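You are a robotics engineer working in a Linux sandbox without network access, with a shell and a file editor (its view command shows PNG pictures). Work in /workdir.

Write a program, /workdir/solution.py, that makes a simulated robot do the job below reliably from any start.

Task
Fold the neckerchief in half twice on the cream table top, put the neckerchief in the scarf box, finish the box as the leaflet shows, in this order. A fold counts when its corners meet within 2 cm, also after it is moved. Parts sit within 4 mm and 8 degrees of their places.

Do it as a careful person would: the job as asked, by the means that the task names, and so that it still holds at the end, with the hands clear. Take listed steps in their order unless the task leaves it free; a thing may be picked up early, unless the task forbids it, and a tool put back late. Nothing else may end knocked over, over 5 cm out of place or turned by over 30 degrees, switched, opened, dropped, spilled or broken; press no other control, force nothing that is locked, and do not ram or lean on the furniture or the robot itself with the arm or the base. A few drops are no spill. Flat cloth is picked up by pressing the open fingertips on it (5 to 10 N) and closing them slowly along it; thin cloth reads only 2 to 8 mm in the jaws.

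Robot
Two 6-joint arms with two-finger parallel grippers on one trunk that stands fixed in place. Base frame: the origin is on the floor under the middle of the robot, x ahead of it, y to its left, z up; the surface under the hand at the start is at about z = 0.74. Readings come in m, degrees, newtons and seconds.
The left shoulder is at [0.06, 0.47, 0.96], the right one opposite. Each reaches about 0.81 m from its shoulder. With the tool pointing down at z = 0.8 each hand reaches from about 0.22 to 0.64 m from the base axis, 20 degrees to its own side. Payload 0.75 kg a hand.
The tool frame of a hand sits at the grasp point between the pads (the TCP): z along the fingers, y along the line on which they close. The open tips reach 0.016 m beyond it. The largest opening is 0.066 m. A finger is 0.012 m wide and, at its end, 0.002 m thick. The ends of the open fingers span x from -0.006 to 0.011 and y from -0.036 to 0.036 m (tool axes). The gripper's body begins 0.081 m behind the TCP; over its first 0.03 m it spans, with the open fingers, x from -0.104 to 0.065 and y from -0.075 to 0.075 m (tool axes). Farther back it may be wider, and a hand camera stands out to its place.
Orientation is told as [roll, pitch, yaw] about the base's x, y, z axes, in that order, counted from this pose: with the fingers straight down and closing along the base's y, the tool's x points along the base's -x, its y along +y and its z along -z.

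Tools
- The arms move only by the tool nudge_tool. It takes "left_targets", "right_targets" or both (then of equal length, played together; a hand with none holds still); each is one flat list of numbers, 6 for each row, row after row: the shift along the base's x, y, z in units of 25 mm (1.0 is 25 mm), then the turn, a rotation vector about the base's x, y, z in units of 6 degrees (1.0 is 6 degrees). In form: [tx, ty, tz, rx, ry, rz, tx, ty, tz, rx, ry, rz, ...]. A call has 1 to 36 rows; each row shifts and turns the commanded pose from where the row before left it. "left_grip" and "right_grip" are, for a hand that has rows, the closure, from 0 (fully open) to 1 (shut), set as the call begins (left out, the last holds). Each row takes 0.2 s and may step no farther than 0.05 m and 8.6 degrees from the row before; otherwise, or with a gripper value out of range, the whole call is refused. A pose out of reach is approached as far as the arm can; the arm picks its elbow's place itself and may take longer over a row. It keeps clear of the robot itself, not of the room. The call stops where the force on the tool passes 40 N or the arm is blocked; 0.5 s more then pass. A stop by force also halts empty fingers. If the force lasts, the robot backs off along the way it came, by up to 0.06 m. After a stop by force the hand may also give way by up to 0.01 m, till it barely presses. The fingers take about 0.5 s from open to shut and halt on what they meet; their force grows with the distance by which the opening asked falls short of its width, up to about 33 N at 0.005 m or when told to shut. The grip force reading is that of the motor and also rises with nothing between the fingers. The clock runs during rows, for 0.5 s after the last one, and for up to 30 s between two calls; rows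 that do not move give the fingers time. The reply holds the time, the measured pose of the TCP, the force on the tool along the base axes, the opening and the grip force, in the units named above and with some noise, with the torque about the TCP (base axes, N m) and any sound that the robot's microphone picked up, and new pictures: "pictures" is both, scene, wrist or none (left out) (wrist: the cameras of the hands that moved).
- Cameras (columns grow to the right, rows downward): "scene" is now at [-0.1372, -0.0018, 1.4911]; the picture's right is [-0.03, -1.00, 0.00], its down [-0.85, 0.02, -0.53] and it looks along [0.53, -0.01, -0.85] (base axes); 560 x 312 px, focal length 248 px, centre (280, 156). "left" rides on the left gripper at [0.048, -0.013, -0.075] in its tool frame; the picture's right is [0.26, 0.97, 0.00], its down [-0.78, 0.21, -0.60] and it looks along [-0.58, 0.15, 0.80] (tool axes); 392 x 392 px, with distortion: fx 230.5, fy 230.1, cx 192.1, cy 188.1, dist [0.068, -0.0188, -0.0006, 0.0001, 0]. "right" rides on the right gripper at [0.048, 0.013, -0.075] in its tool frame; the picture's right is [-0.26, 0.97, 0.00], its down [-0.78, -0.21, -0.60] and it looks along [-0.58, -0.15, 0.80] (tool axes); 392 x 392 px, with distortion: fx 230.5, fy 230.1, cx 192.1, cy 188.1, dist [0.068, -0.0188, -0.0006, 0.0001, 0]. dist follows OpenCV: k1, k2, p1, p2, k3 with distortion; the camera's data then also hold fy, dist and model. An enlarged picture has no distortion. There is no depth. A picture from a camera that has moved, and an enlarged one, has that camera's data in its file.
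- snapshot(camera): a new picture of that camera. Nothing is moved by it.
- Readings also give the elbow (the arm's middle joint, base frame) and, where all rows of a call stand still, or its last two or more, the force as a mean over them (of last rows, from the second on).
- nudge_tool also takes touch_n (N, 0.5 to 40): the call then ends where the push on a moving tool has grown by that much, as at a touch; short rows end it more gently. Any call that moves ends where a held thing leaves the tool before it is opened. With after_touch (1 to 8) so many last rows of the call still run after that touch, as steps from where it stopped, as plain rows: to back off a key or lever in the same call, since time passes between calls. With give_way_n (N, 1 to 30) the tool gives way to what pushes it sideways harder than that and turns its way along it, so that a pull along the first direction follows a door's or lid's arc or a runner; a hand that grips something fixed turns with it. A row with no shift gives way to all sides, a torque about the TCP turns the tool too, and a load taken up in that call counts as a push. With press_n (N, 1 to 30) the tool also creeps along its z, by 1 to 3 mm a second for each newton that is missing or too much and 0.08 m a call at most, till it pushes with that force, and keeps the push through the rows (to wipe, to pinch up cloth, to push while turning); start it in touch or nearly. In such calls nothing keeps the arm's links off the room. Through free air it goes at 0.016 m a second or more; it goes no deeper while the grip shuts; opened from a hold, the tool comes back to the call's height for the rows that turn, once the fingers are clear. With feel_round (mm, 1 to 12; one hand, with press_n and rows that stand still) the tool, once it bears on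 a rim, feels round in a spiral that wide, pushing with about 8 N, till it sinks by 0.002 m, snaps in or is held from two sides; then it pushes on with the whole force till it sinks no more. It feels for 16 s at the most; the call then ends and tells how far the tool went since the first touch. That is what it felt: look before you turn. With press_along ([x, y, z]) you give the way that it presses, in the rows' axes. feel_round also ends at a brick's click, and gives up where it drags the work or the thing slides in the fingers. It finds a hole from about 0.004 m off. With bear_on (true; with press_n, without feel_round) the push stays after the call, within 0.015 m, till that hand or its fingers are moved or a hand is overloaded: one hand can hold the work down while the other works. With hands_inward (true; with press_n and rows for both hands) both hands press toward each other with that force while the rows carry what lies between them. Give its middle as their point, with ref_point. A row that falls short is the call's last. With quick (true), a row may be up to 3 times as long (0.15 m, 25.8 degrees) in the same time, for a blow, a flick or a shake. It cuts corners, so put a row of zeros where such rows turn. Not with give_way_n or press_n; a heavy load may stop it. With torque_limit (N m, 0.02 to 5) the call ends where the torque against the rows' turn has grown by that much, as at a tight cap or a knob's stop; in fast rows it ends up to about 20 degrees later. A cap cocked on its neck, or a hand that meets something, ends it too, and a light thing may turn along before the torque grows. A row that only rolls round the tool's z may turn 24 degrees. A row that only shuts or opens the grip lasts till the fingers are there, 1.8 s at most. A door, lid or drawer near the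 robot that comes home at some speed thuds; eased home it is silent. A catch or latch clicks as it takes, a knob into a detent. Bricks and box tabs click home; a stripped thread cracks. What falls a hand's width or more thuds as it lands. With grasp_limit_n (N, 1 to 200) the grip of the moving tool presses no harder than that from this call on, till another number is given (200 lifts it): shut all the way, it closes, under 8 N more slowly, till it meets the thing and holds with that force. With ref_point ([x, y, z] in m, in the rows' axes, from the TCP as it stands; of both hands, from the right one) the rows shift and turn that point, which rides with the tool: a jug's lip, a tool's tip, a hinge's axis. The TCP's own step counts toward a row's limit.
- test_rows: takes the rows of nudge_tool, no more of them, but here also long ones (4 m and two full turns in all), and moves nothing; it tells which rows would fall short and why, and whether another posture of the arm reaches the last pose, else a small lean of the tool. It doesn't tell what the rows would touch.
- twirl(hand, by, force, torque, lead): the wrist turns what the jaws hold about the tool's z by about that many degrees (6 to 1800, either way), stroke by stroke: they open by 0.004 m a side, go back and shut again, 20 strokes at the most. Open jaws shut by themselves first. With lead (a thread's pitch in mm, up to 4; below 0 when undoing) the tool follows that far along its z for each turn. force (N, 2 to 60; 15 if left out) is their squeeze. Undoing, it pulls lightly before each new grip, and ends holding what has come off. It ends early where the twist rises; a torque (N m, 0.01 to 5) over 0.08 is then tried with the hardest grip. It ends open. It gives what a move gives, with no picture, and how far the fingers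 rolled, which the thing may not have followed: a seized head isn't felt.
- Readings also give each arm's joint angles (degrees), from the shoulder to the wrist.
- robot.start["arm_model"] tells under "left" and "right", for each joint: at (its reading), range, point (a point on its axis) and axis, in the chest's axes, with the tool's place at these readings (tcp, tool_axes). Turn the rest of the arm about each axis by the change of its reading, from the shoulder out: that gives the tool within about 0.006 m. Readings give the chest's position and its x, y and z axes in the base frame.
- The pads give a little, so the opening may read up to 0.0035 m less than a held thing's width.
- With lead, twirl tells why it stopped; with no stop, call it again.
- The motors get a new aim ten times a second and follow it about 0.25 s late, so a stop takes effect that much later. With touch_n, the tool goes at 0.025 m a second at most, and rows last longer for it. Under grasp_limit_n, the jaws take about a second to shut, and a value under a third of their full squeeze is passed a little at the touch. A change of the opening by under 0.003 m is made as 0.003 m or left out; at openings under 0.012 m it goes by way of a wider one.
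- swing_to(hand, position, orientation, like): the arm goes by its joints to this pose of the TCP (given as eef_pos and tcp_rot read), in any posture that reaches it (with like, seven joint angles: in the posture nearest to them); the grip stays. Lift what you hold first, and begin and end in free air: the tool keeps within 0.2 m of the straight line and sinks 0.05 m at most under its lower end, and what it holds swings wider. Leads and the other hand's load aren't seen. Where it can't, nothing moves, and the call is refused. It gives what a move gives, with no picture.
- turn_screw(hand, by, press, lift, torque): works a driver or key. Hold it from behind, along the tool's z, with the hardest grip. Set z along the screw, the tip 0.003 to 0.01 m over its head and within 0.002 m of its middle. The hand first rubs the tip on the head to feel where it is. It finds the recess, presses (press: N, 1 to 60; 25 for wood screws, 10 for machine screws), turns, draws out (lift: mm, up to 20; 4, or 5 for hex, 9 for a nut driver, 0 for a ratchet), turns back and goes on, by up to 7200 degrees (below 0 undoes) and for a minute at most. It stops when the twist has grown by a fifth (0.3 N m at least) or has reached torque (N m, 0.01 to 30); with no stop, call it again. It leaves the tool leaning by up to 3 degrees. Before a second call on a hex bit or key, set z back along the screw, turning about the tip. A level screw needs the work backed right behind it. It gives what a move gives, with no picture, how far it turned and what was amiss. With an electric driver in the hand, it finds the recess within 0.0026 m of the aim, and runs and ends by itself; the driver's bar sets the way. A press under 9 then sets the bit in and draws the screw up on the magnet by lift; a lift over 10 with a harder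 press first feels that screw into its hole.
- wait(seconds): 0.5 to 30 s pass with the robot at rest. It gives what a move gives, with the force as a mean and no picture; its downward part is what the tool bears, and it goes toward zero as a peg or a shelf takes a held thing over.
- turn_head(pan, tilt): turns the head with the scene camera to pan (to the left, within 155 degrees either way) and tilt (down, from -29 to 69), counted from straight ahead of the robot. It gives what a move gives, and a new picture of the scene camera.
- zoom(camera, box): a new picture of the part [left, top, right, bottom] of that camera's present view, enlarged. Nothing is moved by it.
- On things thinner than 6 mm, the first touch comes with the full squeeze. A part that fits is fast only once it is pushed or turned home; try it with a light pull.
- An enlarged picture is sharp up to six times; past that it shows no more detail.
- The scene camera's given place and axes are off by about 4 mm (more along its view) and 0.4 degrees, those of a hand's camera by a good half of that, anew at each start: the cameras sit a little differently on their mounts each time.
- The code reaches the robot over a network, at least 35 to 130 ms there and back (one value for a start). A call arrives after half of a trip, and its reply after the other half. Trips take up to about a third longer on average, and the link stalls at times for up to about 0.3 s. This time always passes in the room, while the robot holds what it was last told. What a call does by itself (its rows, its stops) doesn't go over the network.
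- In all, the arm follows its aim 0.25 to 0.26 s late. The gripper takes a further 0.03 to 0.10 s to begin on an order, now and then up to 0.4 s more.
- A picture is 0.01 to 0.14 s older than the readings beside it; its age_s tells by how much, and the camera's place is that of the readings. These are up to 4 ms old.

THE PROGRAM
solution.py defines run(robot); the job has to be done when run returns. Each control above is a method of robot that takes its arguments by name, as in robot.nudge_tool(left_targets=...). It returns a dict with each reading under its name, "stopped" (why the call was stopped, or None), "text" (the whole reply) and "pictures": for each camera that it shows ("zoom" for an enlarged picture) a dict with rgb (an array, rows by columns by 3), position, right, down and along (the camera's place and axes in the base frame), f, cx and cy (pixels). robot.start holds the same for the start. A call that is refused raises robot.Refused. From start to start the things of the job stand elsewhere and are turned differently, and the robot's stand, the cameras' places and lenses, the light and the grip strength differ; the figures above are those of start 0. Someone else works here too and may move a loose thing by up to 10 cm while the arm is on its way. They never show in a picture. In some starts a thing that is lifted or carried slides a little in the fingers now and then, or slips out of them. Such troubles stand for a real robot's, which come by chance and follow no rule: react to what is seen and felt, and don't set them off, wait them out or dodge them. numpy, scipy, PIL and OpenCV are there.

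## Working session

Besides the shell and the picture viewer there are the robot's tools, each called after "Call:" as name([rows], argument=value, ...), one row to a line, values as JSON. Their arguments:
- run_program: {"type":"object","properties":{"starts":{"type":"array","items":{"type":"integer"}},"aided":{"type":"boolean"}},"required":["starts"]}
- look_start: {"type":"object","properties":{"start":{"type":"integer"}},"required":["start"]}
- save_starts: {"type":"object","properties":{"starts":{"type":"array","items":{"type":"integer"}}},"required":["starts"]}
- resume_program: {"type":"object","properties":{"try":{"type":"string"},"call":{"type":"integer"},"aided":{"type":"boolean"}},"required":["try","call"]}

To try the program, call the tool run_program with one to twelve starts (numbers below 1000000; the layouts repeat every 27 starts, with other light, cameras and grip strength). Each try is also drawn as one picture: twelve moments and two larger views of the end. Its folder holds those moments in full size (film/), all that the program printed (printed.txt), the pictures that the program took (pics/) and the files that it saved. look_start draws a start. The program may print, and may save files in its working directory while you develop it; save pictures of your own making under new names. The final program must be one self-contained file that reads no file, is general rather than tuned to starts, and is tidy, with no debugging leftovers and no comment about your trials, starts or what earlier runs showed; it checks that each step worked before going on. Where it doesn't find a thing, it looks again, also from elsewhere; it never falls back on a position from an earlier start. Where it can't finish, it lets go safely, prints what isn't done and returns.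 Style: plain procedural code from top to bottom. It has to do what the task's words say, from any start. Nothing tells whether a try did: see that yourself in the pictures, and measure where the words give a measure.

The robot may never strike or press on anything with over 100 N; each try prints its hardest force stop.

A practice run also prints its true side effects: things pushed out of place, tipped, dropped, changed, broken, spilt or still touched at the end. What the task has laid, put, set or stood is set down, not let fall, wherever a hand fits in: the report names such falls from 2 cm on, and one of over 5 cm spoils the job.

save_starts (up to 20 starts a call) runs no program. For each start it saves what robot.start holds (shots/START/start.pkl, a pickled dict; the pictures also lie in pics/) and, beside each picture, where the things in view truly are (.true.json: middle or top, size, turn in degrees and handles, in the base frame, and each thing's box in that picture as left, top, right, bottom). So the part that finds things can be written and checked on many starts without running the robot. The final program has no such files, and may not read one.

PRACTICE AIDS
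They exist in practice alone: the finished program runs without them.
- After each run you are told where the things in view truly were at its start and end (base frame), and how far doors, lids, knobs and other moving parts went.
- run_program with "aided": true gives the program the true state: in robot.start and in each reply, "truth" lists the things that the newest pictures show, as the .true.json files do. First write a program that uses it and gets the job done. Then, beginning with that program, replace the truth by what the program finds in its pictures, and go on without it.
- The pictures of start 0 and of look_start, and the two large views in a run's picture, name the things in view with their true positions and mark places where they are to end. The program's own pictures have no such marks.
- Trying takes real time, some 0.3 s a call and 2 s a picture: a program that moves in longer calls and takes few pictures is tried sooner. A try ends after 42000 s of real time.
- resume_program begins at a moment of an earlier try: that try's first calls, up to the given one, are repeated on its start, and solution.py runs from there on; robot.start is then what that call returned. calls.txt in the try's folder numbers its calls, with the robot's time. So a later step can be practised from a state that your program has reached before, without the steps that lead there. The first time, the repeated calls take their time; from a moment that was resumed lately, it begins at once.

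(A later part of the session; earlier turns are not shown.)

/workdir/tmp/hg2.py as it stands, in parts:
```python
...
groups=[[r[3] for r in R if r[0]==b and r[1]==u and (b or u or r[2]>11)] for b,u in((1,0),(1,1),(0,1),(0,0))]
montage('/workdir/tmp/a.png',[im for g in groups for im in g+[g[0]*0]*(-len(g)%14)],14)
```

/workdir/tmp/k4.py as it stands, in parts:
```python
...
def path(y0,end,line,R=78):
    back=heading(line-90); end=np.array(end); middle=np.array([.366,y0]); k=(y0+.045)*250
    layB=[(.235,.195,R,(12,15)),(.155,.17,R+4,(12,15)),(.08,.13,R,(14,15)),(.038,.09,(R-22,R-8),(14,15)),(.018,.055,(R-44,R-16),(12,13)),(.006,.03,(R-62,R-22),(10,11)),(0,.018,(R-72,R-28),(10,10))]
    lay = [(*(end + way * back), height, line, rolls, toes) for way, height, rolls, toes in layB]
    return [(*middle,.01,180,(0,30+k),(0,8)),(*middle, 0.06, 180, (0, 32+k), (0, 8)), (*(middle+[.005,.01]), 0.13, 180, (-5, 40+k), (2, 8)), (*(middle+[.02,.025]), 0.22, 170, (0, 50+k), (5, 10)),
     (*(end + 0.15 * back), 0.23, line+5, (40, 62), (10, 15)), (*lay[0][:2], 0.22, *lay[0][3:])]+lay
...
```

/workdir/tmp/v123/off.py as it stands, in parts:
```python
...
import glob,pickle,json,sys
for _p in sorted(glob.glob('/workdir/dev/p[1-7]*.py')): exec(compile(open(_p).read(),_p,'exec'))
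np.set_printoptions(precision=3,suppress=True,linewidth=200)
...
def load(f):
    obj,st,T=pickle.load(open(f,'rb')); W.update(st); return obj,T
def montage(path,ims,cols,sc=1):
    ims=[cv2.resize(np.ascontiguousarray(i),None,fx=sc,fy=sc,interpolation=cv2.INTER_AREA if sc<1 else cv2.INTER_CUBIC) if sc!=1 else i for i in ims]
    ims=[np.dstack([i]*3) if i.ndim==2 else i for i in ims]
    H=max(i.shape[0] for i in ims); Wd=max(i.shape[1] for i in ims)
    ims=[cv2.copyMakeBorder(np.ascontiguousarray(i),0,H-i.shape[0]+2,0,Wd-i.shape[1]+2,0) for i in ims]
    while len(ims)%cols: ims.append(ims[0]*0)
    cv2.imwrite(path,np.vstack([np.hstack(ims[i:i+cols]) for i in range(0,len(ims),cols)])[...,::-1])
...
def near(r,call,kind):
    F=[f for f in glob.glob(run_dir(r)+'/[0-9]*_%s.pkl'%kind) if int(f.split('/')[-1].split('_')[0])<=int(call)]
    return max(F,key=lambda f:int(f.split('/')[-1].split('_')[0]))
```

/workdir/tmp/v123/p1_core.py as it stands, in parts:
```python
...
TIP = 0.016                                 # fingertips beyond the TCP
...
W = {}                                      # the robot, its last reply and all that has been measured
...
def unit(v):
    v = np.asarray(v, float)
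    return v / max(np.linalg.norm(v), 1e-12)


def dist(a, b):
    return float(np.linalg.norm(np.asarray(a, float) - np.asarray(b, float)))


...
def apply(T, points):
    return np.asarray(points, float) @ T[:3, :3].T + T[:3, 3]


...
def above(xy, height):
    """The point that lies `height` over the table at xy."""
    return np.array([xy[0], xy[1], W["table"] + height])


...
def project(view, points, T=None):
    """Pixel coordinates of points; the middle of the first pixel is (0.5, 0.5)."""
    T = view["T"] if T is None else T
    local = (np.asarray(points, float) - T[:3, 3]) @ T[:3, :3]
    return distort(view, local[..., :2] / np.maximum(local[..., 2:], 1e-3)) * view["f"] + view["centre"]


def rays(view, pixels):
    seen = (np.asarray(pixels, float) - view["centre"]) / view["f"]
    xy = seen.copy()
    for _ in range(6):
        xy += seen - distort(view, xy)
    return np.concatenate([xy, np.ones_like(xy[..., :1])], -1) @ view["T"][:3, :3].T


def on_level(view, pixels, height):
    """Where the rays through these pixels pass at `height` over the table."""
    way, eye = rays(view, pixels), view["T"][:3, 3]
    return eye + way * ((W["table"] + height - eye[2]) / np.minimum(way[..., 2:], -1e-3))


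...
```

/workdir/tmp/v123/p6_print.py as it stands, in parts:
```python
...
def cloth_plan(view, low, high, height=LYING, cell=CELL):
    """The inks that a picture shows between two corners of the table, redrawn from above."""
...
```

```bash
cd /workdir; sed -n 1,112p dev/p6_print.py; cat > tmp/sp.py <<'E'
import sys; sys.path.insert(0,'/workdir/dev')
from off import *
ims=[]
for a in sys.argv[2:]:
    r,c=a.split(':')
    for kind in sys.argv[1].split(','):
        o,T=load(near(r,c,kind)); v=o[0]; im=v['rgb'][20:330].copy(); cv2.putText(im,a,(3,15),0,.5,(0,255,0),1); ims.append(im)
montage('tmp/a.png',ims,4,.9)
E
python3 tmp/sp.py close_left,spine 122_61:464 119_31:288 122_63:401 122_66:319 119_34:330 119_48:532
```

```text
# ---------------------------------------------------------------- reading the neckerchief's print

CLOTH = 0.39                                # length of a side
LYING = 0.002                               # height of the cloth's upper face on the table
CELL = 0.002


def ink_of_print(u, v):
    """The print at the distances u and v from two edges: 1 is white, 0 red and -1 blue."""
    inside = np.minimum(np.minimum(u, CLOTH - u), np.minimum(v, CLOTH - v))
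    i, j = np.round((u - CLOTH / 2) / 0.03), np.round((v - CLOTH / 2) / 0.03)
    off = abs(u - CLOTH / 2 - 0.03 * i) + abs(v - CLOTH / 2 - 0.03 * j)
    dots = np.where((i + j) % 2, off < 0.008, 0.6 * (off < 0.0035)) * (inside > 0.06)
    return dots + (abs(inside - 0.0172) < 0.0033) - 1.0 * (abs(inside - 0.0455) < 0.0055)


def soft_print(blur):
    """The blurred print, one cell a millimetre."""
    if ("print", blur) not in W:
        u, v = (np.mgrid[:round(CLOTH * 1000), :round(CLOTH * 1000)] + 0.5) / 1000
        W["print", blur] = cv2.GaussianBlur(ink_of_print(u, v).astype(np.float32), (0, 0), blur * 1000)
    return W["print", blur]


def cloth_plan(view, low, high, height=LYING, cell=CELL):
    """The inks that a picture shows between two corners of the table, redrawn from above."""
    fine, seen = plan_of(view, low, np.asarray(high) + 1e-6, height, cell / 2)
    red, blue, light = colour(view, fine, 0.5)
    if view["camera"] != "scene":           # the black fingers hide what is behind them
        seen &= cv2.dilate(((light < -1.1) & (red < 0.3) & (blue < 0.3)).astype(np.uint8), np.ones((5, 5))) == 0
    ink = np.clip((0.8 - red) / 0.6, 0, 1) * np.clip((0.28 - blue) / 0.08, -1, 1)
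    rows, columns = np.array(ink.shape) // 2 * 2
    ink, red, seen = (cv2.resize(part[:rows, :columns].astype(np.float32), (columns // 2, rows // 2), interpolation=cv2.INTER_AREA)
                      for part in (ink * seen, cloth_red(view, fine) & seen, seen))
    return {"ink": ink, "red": red > 0.5, "seen": seen > 0.9, "low": np.asarray(low) + cell / 4, "cell": cell}


def plan_sample(plan, image, points):
    """The values of an image that is laid out like the plan, at these points of the table."""
    return map_coordinates(image.astype(np.float32, copy=False), np.moveaxis((points - plan["low"]) / plan["cell"], -1, 0), order=1)


def plan_at(plan, points, blur):
    """The blurred ink at these points of the table, and how well they are seen."""
    if blur not in plan:
        plan[blur] = [cv2.GaussianBlur(plan[part].astype(np.float32), (0, 0), blur / plan["cell"]) for part in ("ink", "seen")]
    return [plan_sample(plan, part, points) for part in plan[blur]]


def print_misses(plan, sheet, uv, blur):
    """How the plan differs from the print at the cloth points uv, laid out by sheet = (corner, way of u, way of v)."""
    ink, seen = plan_at(plan, on_sheet(sheet, uv), blur)
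    due = map_coordinates(soft_print(blur + 0.0003), uv.T * 1000 - 0.5, order=1, mode="nearest")
    return (ink - seen * due) / max(np.linalg.norm(seen * due), 1e-3) + (seen.mean() < 0.4) / np.sqrt(len(uv))


def on_sheet(sheet, uv):
    return sheet[0] + np.asarray(uv, float) @ sheet[1:]


def patch(u_range, v_range):
    return np.mgrid[u_range[0]:u_range[1]:0.0025, v_range[0]:v_range[1]:0.0025].reshape(2, -1).T


def fit_print(plan, sheet, uv, blurs=(0.003, 0.0015)):
    """Shifts, turns and shears the sheet till its print matches the plan at uv; gives it with what is left over."""
    middle = uv.mean(0)

    def laid(x):
        ways = np.array([heading(x[2]) * x[4], heading(x[3]) * x[5]])
        return np.vstack([x[:2] - middle @ ways, ways])
    x = guess = np.r_[on_sheet(sheet, middle), bearing(sheet[1]), bearing(sheet[2]), 1.0, 1.0]
    for blur in blurs:
        x = least_squares(lambda x: np.r_[print_misses(plan, laid(x), uv, blur), (x - guess) * [12, 12, 0.008, 0.008, 2, 2]], x,
                          x_scale=[1e-3, 1e-3, 1.0, 1.0, 0.02, 0.02], max_nfev=12).x
    return laid(x), float((print_misses(plan, laid(x), uv, blurs[-1]) ** 2).sum())


CORNER_PATCH = patch((0.006, 0.085), (0.006, 0.085))


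def find_corners(plan, limit=0.5):
    """The cloth's corners that lie flat and in sight, clearest first: (sheet, how badly the print matches)."""
    ink = cv2.GaussianBlur(plan["ink"], (0, 0), 0.002 / plan["cell"])
    reach = int(0.1 / plan["cell"])
    grid = np.stack(np.mgrid[-reach:reach + 1, -reach:reach + 1], -1) * plan["cell"]
    halves = {1: [], -1: []}
    for angle in range(0, 360, 6):
        for side, misses in halves.items():
            u, v = grid @ heading(angle), grid @ heading(angle + 90 * side)
            used = ((v > 0.005) & (v < np.minimum(u, 0.062)) & (u < 0.085)).astype(np.float32)
            due = used * map_coordinates(soft_print(0.0023), [u * 1000, v * 1000], order=1, mode="nearest")
            misses.append(1 + (cv2.filter2D(ink * ink, -1, used) - 2 * cv2.filter2D(ink, -1, due)) / (due ** 2).sum())
    first, second = np.array(halves[1]), np.array(halves[-1])
    both = np.array([first + np.roll(second, -k, 0) + 0.02 * abs(k - 15) for k in range(12, 19)])
    best = both.min((0, 1)) / 2
    fits = []
    while best.min() < limit + 0.25 and len(fits) < 8:
        i, j = np.unravel_index(best.argmin(), best.shape)
        k, angle = np.unravel_index(both[:, :, i, j].argmin(), both.shape[:2])
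        sheet = np.array([plan["low"] + plan["cell"] * np.array([i, j]), heading(6 * angle), heading(6 * (angle + 12 + k))])
        fits.append(fit_print(plan, sheet, CORNER_PATCH))
        cv2.circle(best, (int(j), int(i)), int(0.035 / plan["cell"]), 9.0, -1)
    corners = []
    for sheet, miss in sorted(fits, key=lambda fit: fit[1]):
        if miss < limit and abs(sheet[1] @ sheet[2]) < 0.42 and all(dist(sheet[0], other[0]) > 0.025 for other, _ in corners):
            corners.append((sheet, miss))
    return corners
```

View /workdir/tmp/a.png

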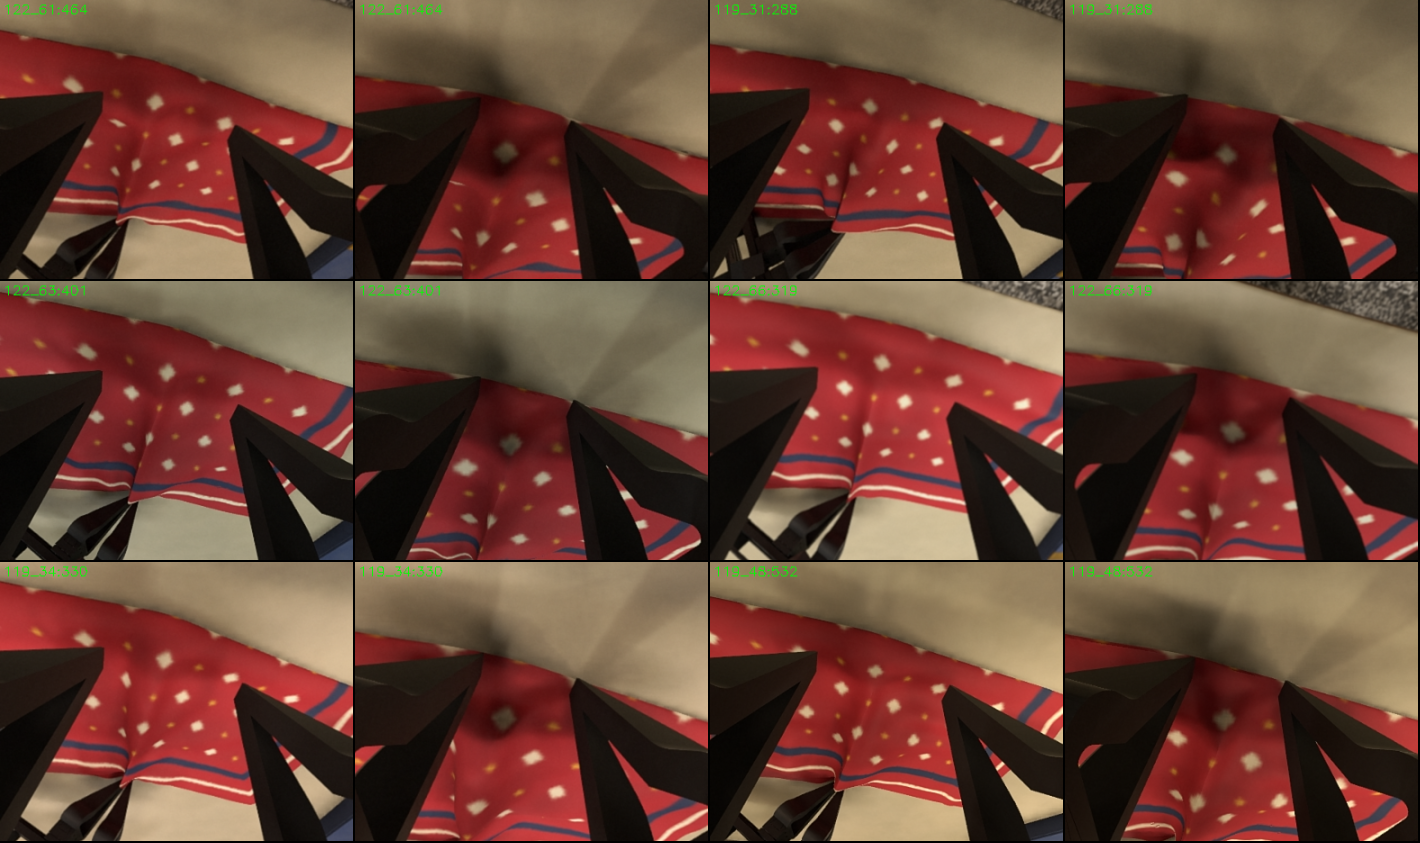

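```bash
cd /workdir; cat > tmp/f8.py <<'E'
import sys; sys.path.insert(0,'/workdir/dev')
from off import *
import off,re
def cs(l): return np.array([float(x) for x in l.split('[')[1].split(']')[0].split()]).reshape(4,3)*1000-[0,0,740]
def dot(v,xy,h=.008):
    plan=cloth_plan(v,xy-.03,xy+.03,h,.0005)
    n,lab,st,cen=cv2.connectedComponentsWithStats((plan['ink']>.45).astype(np.uint8))
    C=[plan['low']+cen[k][::-1]*plan['cell'] for k in range(1,n) if 150<st[k,4]<1000]
    if not C: return None
    return project(v,above(min(C,key=lambda c:dist(c,xy)),h))
R=[]
for run in sys.argv[1:]:
 for d in sorted(glob.glob('/workdir/runs/%s_start*'%run),key=lambda d:int(d.split('start')[1])):
    L=open(d+'/log.txt').read().split('\n'); last=None; o=None; r=run+'_'+d.split('start')[1]
    for i,l in enumerate(L):
        p=l.split()
        if len(p)<4: continue
        if p[2]=='STATE' and p[3]!='MEET': last=cs(l); o=None
        if p[2]=='STEP' and p[3]=='first_fold': flat=last
        if p[2]=='STEP' and p[3]=='second_fold':
            far=np.argsort(-flat[:,0])[:2]; far=far[np.argsort(-flat[far,1])]; nr=[k for k in np.argsort(-flat[:,1]) if k not in far]
            o=[far[0],nr[0],nr[1],far[1]]
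        if o is None: continue
        if p[2]=='pinched' and 'right' in l: wr=float(re.findall(r'[\d.]+',l)[-1])*1e4
        if p[2]=='pinched' and 'left' in l:
            w=float(re.findall(r'[\d.]+',l)[-1])*1e4; call=p[1][1:]
            (v,xy,out),T=load(near(r,call,'spine')); v0=load(near(r,call,'close_left'))[0][0]
            P=v['tool']; tip=apply(P,[0,0,TIP]); lat=unit(P[:2,1]); g=tip[:2]+.02*out
            a,b=dot(v0,g),dot(v,g); t=''
            if a is not None and b is not None:
                A=np.zeros((3,3)); B=np.zeros(3)
                for vv,px in((v0,a),(v,b)): u=unit(rays(vv,px)); M=np.eye(3)-np.outer(u,u); A+=M; B+=M@vv['T'][:3,3]
                X=np.linalg.solve(A,B); t='tri lat %4.1f out %4.1f z %4.1f'%((X-tip)[:2]@lat*1e3,(X-tip)[:2]@out*1e3,(X[2]-W['table'])*1e3)
            for vv,px in((v0,a),(v,b)):
                if px is not None: X=on_level(vv,px,.008); t+=' | %4.1f %4.1f'%((X-tip)[:2]@lat*1e3,(X-tip)[:2]@out*1e3)
            R.append(['L%3.0f R%2.0f %-7s%4s %s'%(w,wr,r,call,t),''])
        if p[2]=='hangB' and p[3]!='MEET': c=cs(l)[o]; R[-1][1]+=' tw %3.0f %3.0f sh %3.0f'%(c[3,1]-c[0,1],c[2,1]-c[1,1],(c[0,1]+c[3,1]-c[1,1]-c[2,1])/2)
        if p[2]=='laidB' and p[3]=='MEET': R[-1][1]+=' => '+p[-1]
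print('\n'.join(sorted(a+b for a,b in R)))
E
python3 tmp/f8.py 118 119 122 123
```

```text
Traceback (most recent call last):
  File "/workdir/tmp/f8.py", line 27, in <module>
    (v,xy,out),T=load(near(r,call,'spine')); v0=load(near(r,call,'close_left'))[0][0]
                      ~~~~^^^^^^^^^^^^^^^^
  File "/workdir/dev/off.py", line 69, in near
    return max(F,key=lambda f:int(f.split('/')[-1].split('_')[0]))
ValueError: max() iterable argument is empty
```

```bash
cd /workdir; python3 tmp/f8.py 119 122 123
```

```text
L 16 R20 123_73  514 tri lat -1.6 out 15.0 z 11.1 |  1.2 16.3 | -3.7 17.5
L 16 R22 119_34  322 tri lat -6.9 out 18.3 z 11.3 | -5.1 19.7 | -8.2 20.8 tw -23   6 sh  22 => 34
L 17 R28 119_50  291 tri lat -2.8 out 16.6 z  4.4 | -1.8 14.8 | -4.7 14.1 tw  25 -20 sh   4 => 18
L 18 R22 122_61  646 tri lat -4.6 out 21.5 z  3.8 | -4.4 19.4 | -5.3 18.2 tw   7  -8 sh   0 => 16
L 19 R27 123_72  421 tri lat -0.4 out  7.1 z 15.0 |  2.7 10.1 | -1.9 12.4
L 19 R29 119_33  460 tri lat  2.4 out 19.8 z  7.3 |  2.2 19.5 |  2.4 19.2 tw   5 -34 sh -10 => 20
L 20 R22 123_62  408 tri lat -2.9 out 18.3 z  7.6 | -1.9 18.0 | -4.1 18.0
L 22 R15 119_27  363 tri lat  4.6 out 14.6 z  8.3 |  5.0 14.6 |  4.2 14.8 tw  53  17 sh  21 => 76
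L 29 R22 122_59  309 tri lat -4.9 out 18.3 z  9.2 | -3.9 18.8 | -5.7 19.3 tw  -6   4 sh  12 => 20
L 31 R36 122_66  311 tri lat  0.5 out 14.3 z  8.0 |  1.3 14.1 | -0.2 14.4 tw  21   3 sh  21 => 27
L 32 R22 122_61  456 tri lat -3.6 out 23.5 z -2.9 | -3.3 18.7 | -5.0 15.4 tw  -2   0 sh   4 => 12
L 34 R19 119_29  406 tri lat -6.9 out 19.8 z  3.1 | -6.4 17.2 | -7.7 16.1 tw -22 -27 sh   2 => 34
L 34 R21 119_31  280 tri lat  2.0 out 17.1 z  3.3 |  1.8 14.9 |  1.2 13.5 tw  12   5 sh   4 => 14
L 35 R22 123_62  421 tri lat -3.3 out 14.5 z 24.8 | -1.6 21.9 | -0.1 31.4 tw  11   8 sh   8 => 27
L 36 R42 119_35  671 tri lat -0.3 out 20.4 z  7.9 |  1.0 20.2 | -1.6 20.4 tw  -9  -3 sh   5 => 21
L 39 R20 123_73  527 tri lat -0.8 out  7.7 z 17.0 |  1.2 11.4 | -0.5 14.6 tw  -6  -4 sh   0 => 16
L 48 R20 122_63  393 tri lat -0.8 out 20.2 z 11.4 |  1.5 21.4 | -2.5 23.1 tw  22  12 sh   6 => 20
L 51 R22 119_45  455 tri lat  1.5 out 17.8 z  5.7 |  1.3 16.6 |  1.0 15.9 tw  15  -2 sh   2 => 18
L 51 R27 123_72  434 tri lat -2.2 out  1.6 z 19.9 |  0.6  6.8 | -2.5 10.2 tw   5   1 sh   3 => 20
L 94 R22 122_59  505 tri lat -4.5 out 17.9 z 15.4 | -0.0 21.2 | -7.5 23.7 tw  -2 -13 sh   2 => 14
L106 R32 119_48  524 tri lat -3.0 out 15.2 z 10.5 | -2.1 16.4 | -3.4 17.3 tw  26  -4 sh  14 => 36
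L124 R19 123_69  778 tri lat -1.3 out 19.4 z 14.0 | -0.4 21.9 | -1.3 24.8 tw -13   2 sh   2 => 24
L137 R22 122_66  517 tri lat -5.4 out 18.6 z 14.1 | -3.2 21.0 | -6.8 23.8 tw  -5  -3 sh  -3 => 15
```

```bash
cd /workdir
cat > tmp/seq.py <<'E'
import sys,glob,re,numpy as np
N={'spread_from_heap':'H','spread_by_edge':'E','first_fold':'F1','second_fold':'F2','box_square':'BOX','fetch_cloth':'fetch','uncurl_corners':'UC','GOOD':'GOOD'}
def cs(l): return np.array([float(x) for x in l.split('[')[1].split(']')[0].split()])
for run in sys.argv[1:]:
 for d in sorted(glob.glob('/workdir/runs/%s_start*'%run),key=lambda d:int(d.split('start')[1])):
    out=[]; t0=None; res=''
    for l in open(d+'/log.txt'):
        p=l.split()
        if len(p)<4: continue
        if p[2]=='STEP':
            out.append(('@%s '%p[0] if t0 is None else '')+N.get(p[3],p[3])); t0=float(p[0])
        if not out: continue
        if p[2]=='STATE' and p[3]!='MEET':
            c=cs(l).reshape(4,3)*1000; o=float(p[-1]); out[-1]+='%d'%(float(p[0])-t0) if out[-1][-1]=='H' else ''
            if o>.8: k=np.argsort(-c[:,0])[:2]; k=k[np.argsort(c[k,1])]; out[-1]+=':%d/z%d,%d'%(nodes,*(c[k,2]-740))
            elif 'F' not in out[-1]: out[-1]+=':x'
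        if p[2]=='NODES': nodes=int(p[4])
        if p[2]=='STATE' and p[3]=='MEET' and 'F2' in out[-1]: out[-1]+=':'+p[-1]
        if p[2]=='STATE' and p[3]=='MEET' and 'F1' in out[-1]: out[-1]+=':%s,%s'%tuple(re.findall(r'\((\d+),',l))
        if p[2]=='ONCE': out[-1]+='[%d %d %d%s]'%(*cs(l)[:3].round(),' S'*int(cs(l)[3]))
        if p[2]=='LOW': out[-1]+='L%d'%round(cs(l)[0])
        if p[2]=='TROUBLE': out[-1]+='!'
    print(d.split('start')[1],' '.join(out))
E
python3 tmp/seq.py 122 123
```

```text
40 @273 H126:49/z6,1 F1:9,20[16 5 16] H130:45/z1,13 E:49/z1,11 F1:13,24[5 -1 11][3 4 3]L0L9 H124:48/z4,1 H216:x H134:43/z1,1 H130:45/z1,1 H127:49/z1,1
47 @273 H31:x H168:x H120:45/z18,2 E:49/z16,2 F1:12,24[4 2 7][7 -4 10]L16 H28:x[1 0 7][6 -4 9]L12 H114:48/z16,4 F1:13,20[2 4 11][10 -2 14]L13 H117:49/z1,1 H126:49/z1,1 H130:48/z1,1 H205:48/z1,1
49 @162 H168:38/z1,1 H319:49/z1,1 H251:x H212:49/z22,5 F1:12,40[13 6 10][6 -1 11]L13 H119:37/z11,2
54 @231 H123:46/z1,3 H125:40/z1,13 H210:44/z1,13 H125:36/z23,1 E:42/z13,1 H127:x H123:48/z10,1 F1:15,20[10 2 12][12 -2 14]L8L11 H116:41/z1,14 E:46/z5,10
55 @132 H167:x H142:44/z1,1 H129:49/z2,1 F1:15,15[8 -2 14][3 4 5]L10 H116:42/z1,9 H126:37/z1,2 H127:37/z1,3 H125:47/z9,24 H128:48/z1,7 F1:14,37[8 2 3][4 -4 3]L7L31 H118:47/z5,1
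57 @224 H310:x H124:49/z2,1 F1:10,15[1 -3 8][7 3 9]L5L8 H266:49/z9,11 F1:18,21[11 -1 12][7 0 12]L14 H193:43/z8,1 H156:x
59 @202 H266:49/z1,1 F1:14,21[6 -2 14][6 1 7]L5L1 F2:20L2 H205:49/z1,1 F1:10,13[9 0 13][3 -3 9]L2L8 F2:16L6 H121:49/z1,1 H137:47/z1,1 H257:49/z1,1
61 @233 H337:x H129:45/z1,1 E:49/z7,1 F1:12,15[9 -3 10][5 0 9]L6L1 F2:12L-2 GOOD H119:41/z1,1 E:44/z1,14 F1:9,11[4 1 3][9 -3 7]L5L7 F2:18L8 H119:46/z2,1
63 @244 H125:48/z1,5 F1:14,17[10 0 14][7 5 8]L12 H119:48/z4,1 F1:10,11[5 0 10][9 -1 11]L2L4 F2:20L2 GOOD H119:49/z2,1 F1:15,20[9 -2 12][7 0 5]L10 H119:48/z1,1 F1:13,16[6 -1 14][11 -2 12]L2L10 H196:48/z3,1 F1:14,20[9 -1 8][11 3 16]L6L5
65 @204 H126:41/z7,1 E:49/z4,1 F1:10,14[7 4 9][0 -3 2]L8 H282:38/z1,7 H133:42/z2,7 H127:40/z2,4 H129:44/z1,2 H129:44/z3,10 E:49/z3,11 F1:10,37[-4 -2 -3][9 8 12 S] H212:48/z1,1
66 @233 H166:49/z1,1 F1:8,13[3 -2 9][3 -4 9]L0L1 F2:25L0 H120:28/z5,1 E:49/z5,1 F1:5,6[-4 -5 -1][-2 2 1]L1L-1 F2:15L0 GOOD H122:36/z7,4 H303:41/z15,1
68 @276 H123:48/z1,1 H272:46/z1,1 H128:47/z1,1 H188:42/z8,4 H127:49/z4,1 H175:48/z1,1 H128:38/z5,2
56 @251 H125:47/z6,1 UC:46/z8,1 H509:x H245:37/z1,8 H202:45/z19,1
58 @194 H128:36/z1,9 H314:49/z1,5 UC:49/z1,6 UC:48/z1,3 H328:38/z9,14 H168:49/z7,10 UC:48/z1,16 H300:x
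60 @222 H347:47/z1,1 H189:33/z3,1 E:48/z1,1 H318:x H148:48/z1,12 H203:x
62 @237 fetch:x H391:49/z1,1 UC:49/z1,1 F1:13,14[5 -6 11][8 -1 7]L-2L6 F2:26L2 H143:x H260:x H274:35/z1,1
64 @242 H124:49/z3,3 UC:48/z4,1 H281:x H193:49/z1,16 H251:48/z9,1 H336:49/z22,1
69 @212 H231:28/z5,2 H133:47/z2,6 UC:49/z9,5 UC:49/z14,3 H200:49/z5,11 UC:49/z3,3 UC:49/z3,1 UC:49/z4,1 F1:16,16[14 1 13 S] H117:48/z6,4 UC:48/z4,4 UC:48/z5,3 F1:12,17[11 2 12][5 1 5]L8L1 F2:22L0
70 @269 H239:47/z2,1 UC:48/z1,1 H170:38/z11,1 H239:x UC:x H204:29/z1,1 E:31/z1,1 E:49/z1,1 H263:x
71 @247 H121:49/z21,2 UC:49/z8,3 UC:49/z3,3 UC:49/z6,2 F1:18,26[12 -2 15][11 5 12]L10 H270:31/z15,6 E:46/z9,1 H277:x E:49/z2,1 H206:x
72 @290 H121:49/z10,1 UC:49/z7,1 UC:49/z5,1 UC:49/z6,1 UC:49/z8,1 F1:13,20[6 -4 13][8 -2 13]L3L6 F2:21L5 GOOD H348:x H33:x H121:49/z1,6 H243:40/z1,1
73 @244 H136:x H118:40/z2,1 H274:42/z1,5 E:49/z3,1 UC:49/z1,7 F1:11,14[4 -1 5][3 4 8]L4L2 F2:16L3 BOX
75 @298 H249:45/z1,2 E:49/z1,1 H272:40/z3,2 H172:41/z7,1 H!
77 @185 H120:x H464:32/z1,1 H185:30/z1,1 H137:49/z14,4 UC:49/z6,3 UC:49/z1,3 UC:49/z1,3 UC:49/z1,3 H324:49/z1,16
```

```bash
cd /workdir; python3 tmp/ch5.py 117 118 119 122 123 | grep '||' | cut -c1-130; python3 tmp/uc.py 123
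```

```text
118_44  299 D | z 7> 7 ( 6) in  13  -3 | z 1> 1 ( 1) in  29  18 || A  8 z 1 D 31 z 4 BC 12 max 31 BD xy 31
117_0   248 D | z 3> 7 ( 1) in   7  -2 | z 1> 2 ( 3) in  18   8 || A  2 z 1 D 19 z 4 BC  5 max 19 BD xy 19
117_20  486 D | z 9> 9 ( 5) in  13   0 | z 1> 2 ( 1) in  28  14 || A  9 z 1 D 25 z 5 BC  2 max 25 BD xy 25
117_3   286 D | z11>11 ( 4) in  16  -1 | z 1> 2 ( 2) in  16   7 || A 22 z 1 D 15 z 4 BC 33 max 35 CD xy 35
118_46  356 D | z 1> 5 ( 1) in   6   1 | z 1> 2 ( 1) in  14   1 || A 30 z 1 D 31 z 6 BC  5 max 35 CD xy 35
122_61  403 D | z 7> 5 ( 5) in  15   1 | z 1> 2 ( 1) in  12   0 || A  6 z 1 D 11 z 4 BC  7 max 11 BD xy 11
123_72  382 D | z 8> 6 ( 1) in  12   1 | z 1> 2 ( 2) in  18   9 || A 18 z 1 D 20 z 3 BC  2 max 20 BD xy 20
118_39  496 D | z 1> 2 ( 1) in  14  -2 | z 2> 3 ( 5) in  12   6 || A 11 z 1 D 20 z 5 BC  6 max 22 CD xy 22
122_66  464 D | z 5> 5 ( 1) in   5   1 | z 1> 3 ( 1) in   5   0 || A  1 z 1 D 14 z 5 BC  4 max 14 BD xy 14
117_18  525 D | z 1> 5 ( 1) in  13  -1 | z 2> 4 ( 2) in  11   7 || A  6 z 1 D  9 z 5 BC 38 max 38 BC xy 38
122_59  263 D | z 1> 1 ( 1) in  19  -9 | z 1> 4 ( 1) in  12   7 || A  3 z 3 D 20 z 6 BC  4 max 20 CD xy 20
123_69  725 D | z 5>12 (10) in   5 -11 | z 3> 5 ( 1) in  12  11 || A  6 z 1 D 15 z 6 BC 10 max 21 CD xy 21
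119_34  276 D | z 1> 1 ( 1) in  -5 -22 | z 3> 6 ( 1) in  10   3 || A 20 z 1 D 33 z 6 BC 24 max 34 AD xy 34
123_62  370 D | z 1> 1 ( 3) in  14  -3 | z 1> 6 ( 1) in  11   6 || A 16 z 2 D 20 z 3 BC 13 max 26 AB xy 26
118_51  208 D | z 1> 2 ( 1) in  13  -5 | z 5> 7 ( 1) in  10  11 || A 10 z 1 D 44 z 8 BC  5 max 44 BD xy 44
123_73  475 D | z 1> 3 ( 4) in  11   1 | z 7> 7 ( 1) in  10   7 || A  8 z 1 D  9 z10 BC  7 max 15 CD xy 14
118_51  487 D | z 1> 4 ( 1) in  11  -1 | z 5>10 ( 1) in   8   8 || A  7 z 1 D 14 z11 BC  4 max 17 BD xy 14
118_43  264 D | z 1> 1 ( 1) in  10  -2 | z 8>11 ( 1) in  12   8 || A  9 z 1 D 16 z12 BC  3 max 22 CD xy 19
117_8   339 D | z 1> 5 ( 1) in  14  -1 | z 6>12 ( 2) in  12   6 || A 27 z 1 D 14 z12 BC  7 max 27 AC xy 27
119_35  619 D | z 3> 7 ( 7) in  12  -5 | z11>12 ( 4) in   8   8 || A  5 z 1 D 13 z17 BC  6 max 20 CD xy 13
118_53  273 D | z 1> 1 ( 1) in  11  -2 | z14>15 ( 5) in  20  15 || A 15 z 1 D 26 z17 BC  9 max 33 AD xy 29
117_6   446 D | z 1> 1 ( 1) in  10  -1 | z17>18 ( 1) in  34  22 || A  9 z 1 D 39 z20 BC  3 max 43 BD xy 39
117_10  293 D | z 1> 2 ( 1) in  13  -3 | z16>21 ( 5) in  20   8 || A 23 z 1 D 28 z24 BC  6 max 35 CD xy 28
118_43  521 A | z 1> 2 ( 1) in   9   3 | z 3> 7 ( 1) in  12  -1 || A 20 z 1 D 26 z 6 BC  5 max 28 CD xy 28
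118_52  387 A | z 1> 2 ( 1) in  10   6 | z 1> 2 ( 1) in  10  -1 || A  8 z 1 D  5 z 3 BC  9 max 12 AB xy 12
119_27  312 A | z 1> 3 ( 1) in  13  13 | z 2> 4 ( 1) in  11 -10 || A 39 z 1 D  6 z 4 BC 56 max 76 AB xy 76
119_29  361 A | z 1> 3 ( 1) in   9  11 | z 1> 2 ( 1) in  10  -2 || A 11 z 1 D  6 z 5 BC 33 max 33 CD xy 33
119_33  422 A | z 1> 3 ( 1) in  10   5 | z 1> 6 ( 6) in  -8 -17 || A 11 z 1 D 20 z11 BC 19 max 20 BD xy 20
122_61  608 A | z 1> 3 ( 1) in  11   2 | z14>10 (10) in   9   1 || A 15 z 1 D  2 z16 BC 12 max 18 AD xy 15
122_66  266 A | z 1> 3 ( 1) in  11   7 | z 1> 3 ( 1) in   8  -1 || A 22 z 1 D 14 z 5 BC  4 max 25 AB xy 25
118_38  252 A | z 2> 4 ( 1) in  13  11 | z17>15 (13) in   6 -10 || A 21 z 0 D  3 z18 BC 18 max 22 AD xy 21
122_59  466 A | z 1> 4 ( 1) in  12   4 | z 1> 4 ( 1) in  10   1 || A 10 z 1 D  2 z 4 BC 14 max 15 CD xy 15
117_4   416 A | z 1> 5 ( 7) in   9   6 | z 9>15 ( 1) in  12   1 || A 11 z 1 D  1 z16 BC 10 max 18 CD xy 11
118_36  613 A | z 4> 5 ( 1) in  16   7 | z 1> 4 ( 1) in  17  -2 || A 15 z 1 D 10 z 3 BC 30 max 30 BC xy 30
119_31  242 A | z 3> 5 ( 1) in  14   3 | z 3> 6 ( 1) in  15  -5 || A  9 z 1 D  2 z 6 BC  7 max 14 AB xy 14
119_45  417 A | z 1> 5 ( 1) in  11   3 | z 4> 5 ( 1) in   7  -1 || A 18 z 1 D  2 z 7 BC  9 max 18 AC xy 18
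122_63  341 A | z 4> 5 ( 3) in  11   2 | z 1> 6 ( 7) in  10  -1 || A 12 z 1 D  8 z 5 BC 11 max 19 AB xy 19
117_13  308 A | z 3> 6 ( 1) in  14   7 | z 1> 4 ( 4) in   8  -2 || A  7 z 1 D  2 z 6 BC  8 max 10 CD xy 10
118_28  446 A | z 1> 6 ( 1) in  12  10 | z 5> 9 (11) in   6   0 || A 32 z 0 D  2 z12 BC 11 max 32 AC xy 32
117_22  408 A | z 2> 7 ( 7) in  10   2 | z 1> 2 ( 1) in  12  -7 || A 13 z 1 D  2 z 3 BC  3 max 13 AC xy 13
118_39  292 A | z 1> 7 ( 1) in  13   8 | z 1> 2 ( 1) in  11   8 || A 30 z 1 D 19 z 4 BC  5 max 30 AC xy 30
119_50  253 A | z 5> 8 ( 1) in  14   9 | z 1> 5 ( 1) in   6  -4 || A 12 z 1 D 18 z 3 BC 18 max 18 BC xy 18
118_41  331 A | z10>11 ( 4) in  15   9 | z 4> 5 (12) in   6  -8 || A 10 z 1 D 18 z10 BC 26 max 26 BC xy 22
119_48  485 A | z12>14 ( 1) in  21  13 | z 1> 6 ( 1) in   8   1 || A 35 z 1 D  7 z 6 BC  9 max 35 AC xy 35
56:195 l 0 s22 h4.0 g1.25 L 12 [2,-1,-2] w8 - | z 1 [-1,-2]   z2 -> z 1 [-3,-2]  
56:195 r 3 s22 h4.0 g1.25 L 24 [-1,-1,-1] w23 b24 | z 6 [4,-8]    z11 -> z 8 None     
58:306 l 2 s17 h3.0 g0.75 L 12 [2,-1,0] w0 - | z 5 [1,4]     z5 -> z 6 [3,5]    
58:306 r 3 s17 h3.0 g1.25 L 20 [-1,2,-1] w21 b21 | z 1 [7,5]     z1 -> z 1 [15,7]   
58:333 l 2 s22 h3.0 g0.75 L 16 [1,-1,-1] w18 b18 | z 6 [3,5]     z6 -> z 3 [-1,4]   
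58:333 r 3 s22 h3.0 g0.75 L 20 [-2,1,-1] w21 b21 | z 1 [15,7]    z0 -> z 1 [24,18]  
58:586 l 1 s22 h3.0 g0.75 L 8 [-3,-2,-3] w21 b21 | z10 [11,0]    z8 -> z16 [26,23]  
58:586 r 0 s22 h5.5 g1.0 L 16 [1,2,-2] w21 b21 | z 7 [4,-5]    z1 -> z 1 [9,7]    
62:319 l 1 s12 h5.5 g0.75 L 20 [0,0,-3] w2 - | z 1 [1,3]     z1 -> z 1 [1,3]    
62:319 r 2 s12 h3.0 g1.0 L 12 [1,1,-1] w0 - | z 1 [0,4]     z0 -> z 1 [5,6]    
64:189 l 0 s22 h3.0 g1.25 L 16 [1,0,0] w8 - | z 3 [-2,4]    z1 -> z 1 [-2,4]   
64:189 r 3 s22 h4.0 g1.25 L 8 [0,-1,-2] w22 b24 | z 3 [-3,3]    z10 -> z 4 [21,17]  
69:288 l 3 s12 h5.5 g1.0 L 20 [-2,-1,-4] w3 - | z 6 [3,10]    z4 -> z 5 [4,8]    
69:288 r 2 s12 h5.5 g0.75 L 8 [-1,-1,-1] w19 b19 | z 2 [-5,-3]   z19 -> z 9 [-3,1]   
69:316 l 3 s22 h4.0 g1.0 L 24 [-2,-1,-4] w16 b16 | z 5 [4,8]     z9 -> z 3 [-4,6]   
69:316 r 2 s22 h4.0 g0.75 L 8 [3,1,0] w19 b16 | z 9 [-3,1]    z4 -> z14 [9,4]    
69:449 l 3 s17 h3.0 g1.25 L 16 [-1,0,-3] w16 b16 | z11 [4,8]     z15 -> z 3 [-1,3]   
69:449 r 2 s17 h3.0 g1.25 L 12 [-1,2,1] w19 b19 | z 5 [-4,7]    z22 -> z 3 [-4,6]   
69:475 l 3 s22 h3.0 g0.75 L 16 [-3,-3,-3] w19 b19 | z 3 [-1,3]    z1 -> z 1 [1,7]    
69:475 r 2 s22 h3.0 g1.25 L 16 [0,-1,1] w19 b19 | z 3 [-4,6]    z24 -> z 3 [-4,7]   
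69:501 l 3 s12 h3.0 g1.0 L 24 [-3,-1,-3] w3 - | z 1 [1,7]     z0 -> z 1 [-1,4]   
69:501 r 2 s12 h3.0 g1.25 L 20 [-1,4,1] w0 - | z 3 [-4,7]    z0 -> z 4 [-1,12]  
69:640 l 3 s17 h5.5 g0.75 L 12 [-1,-1,-3] w5 - | z 4 [0,10]    z3 -> z 4 [1,9]    
69:640 r 2 s17 h5.5 g1.25 L 12 [0,4,-1] w19 b19 | z 6 [-5,-2]   z18 -> z 4 [-4,5]   
69:667 l 3 s22 h5.5 g1.0 L 16 [-2,1,-5] w0 - | z 4 [1,9]     z3 -> z 3 [-1,10]  
69:667 r 2 s22 h3.0 g1.25 L 12 [3,1,1] w0 - | z 4 [-4,5]    z0 -> z 5 [1,14]   
70:259 l 0 s12 h3.0 g1.25 L 12 [0,1,-2] w6 - | z 1 [-3,7]    z1 -> z 1 [-4,11]  
70:259 r 1 s12 h4.0 g0.75 L 12 [0,1,-3] w17 b17 | z 2 [10,4]    z0 -> z 1 [38,32]  
70:478 l 3 s22 h4.0 g1.0 L 0 [-1,0,0] w9 - | z 1 None      z1 -> z 1 None     
70:478 r 2 s22 h3.0 g1.0 L 8 [-2,5,-2] w20 b20 | z 1 None      z0 -> z 1 None     
71:192 l 1 s17 h5.5 g0.75 L 20 [-2,0,-4] w0 - | z 2 [4,3]     z3 -> z 3 [3,5]    
71:192 r 2 s17 h3.0 g1.0 L 12 [1,2,0] w18 b18 | z21 [12,6]    z13 -> z 8 [5,9]    
71:220 l 1 s22 h4.0 g1.25 L 28 [0,-2,-1] w0 - | z 3 [3,5]     z1 -> z 3 [3,5]    
71:220 r 2 s22 h5.5 g0.75 L 16 [0,2,-1] w21 b18 | z 8 [5,9]     z1 -> z 3 [4,14]   
71:248 l 1 s12 h4.0 g1.25 L 32 [0,1,-2] w0 - | z 3 [3,5]     z1 -> z 2 [4,5]    
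71:248 r 2 s12 h4.0 g1.0 L 16 [0,2,0] w0 - | z 3 [4,14]    z0 -> z 6 [8,5]    
72:232 l 1 s12 h4.0 g0.75 L 16 [-3,-4,-4] w16 b16 | z 1 [3,8]     z1 -> z 1 [10,13]  
72:232 r 2 s12 h5.5 g1.25 L 20 [-2,2,-4] w18 b18 | z10 [7,0]     z11 -> z 7 [10,2]   
72:260 l 1 s22 h3.0 g1.25 L 24 [-2,-1,-3] w18 b18 | z 1 [10,13]   z1 -> z 1 [8,12]   
72:260 r 2 s22 h4.0 g0.75 L 20 [2,2,0] w18 b18 | z 7 [10,2]    z6 -> z 5 [8,4]    
72:288 l 1 s12 h3.0 g0.75 L 20 [0,-2,-3] w18 b19 | z 1 [8,12]    z1 -> z 1 [7,11]   
72:288 r 2 s12 h5.5 g1.25 L 24 [3,-1,-2] w0 - | z 5 [8,4]     z4 -> z 6 [8,4]    
72:325 l 1 s22 h3.0 g1.0 L 20 [0,1,-2] w18 b18 | z 1 [7,11]    z2 -> z 1 [8,10]   
72:325 r 2 s22 h3.0 g1.0 L 24 [-1,1,-2] w18 b18 | z 6 [8,4]     z15 -> z 8 [9,7]    
73:417 l 1 s12 h3.0 g1.25 L 28 [0,1,-3] w4 - | z 1 [7,-2]    z0 -> z 7 [5,0]    
73:417 r 2 s12 h4.0 g0.75 L 20 [1,-1,0] w0 - | z 3 [2,8]     z1 -> z 1 [2,7]    
77:550 l 0 s12 h5.5 g0.75 L 24 [-3,1,-6] w3 - | z 4 [3,1]     z0 -> z 3 [1,0]    
77:550 r 1 s12 h5.5 g1.25 L 16 [2,-1,0] w16 b16 | z14 [21,13]   z13 -> z 6 [4,0]    
77:577 l 0 s22 h5.5 g1.25 L 24 [1,1,-3] w0 - | z 3 [1,0]     z3 -> z 3 [2,0]    
77:577 r 1 s22 h4.0 g1.0 L 12 [1,0,-2] w19 b19 | z 6 [4,0]     z9 -> z 1 [12,11]  
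77:604 l 0 s12 h5.5 g1.25 L 32 [-1,1,-4] w0 - | z 3 [2,0]     z3 -> z 3 [2,0]    
77:604 r 1 s12 h4.0 g0.75 L 16 [1,2,-2] w19 b19 | z 1 [12,11]   z3 -> z 1 [12,15]  
77:631 l 0 s22 h3.0 g1.0 L 36 [0,0,-2] w0 - | z 3 [2,0]     z3 -> z 3 [0,2]    
77:631 r 1 s22 h3.0 g1.0 L 16 [0,2,0] w22 b22 | z 1 [12,15]   z3 -> z 1 [13,11]  
```

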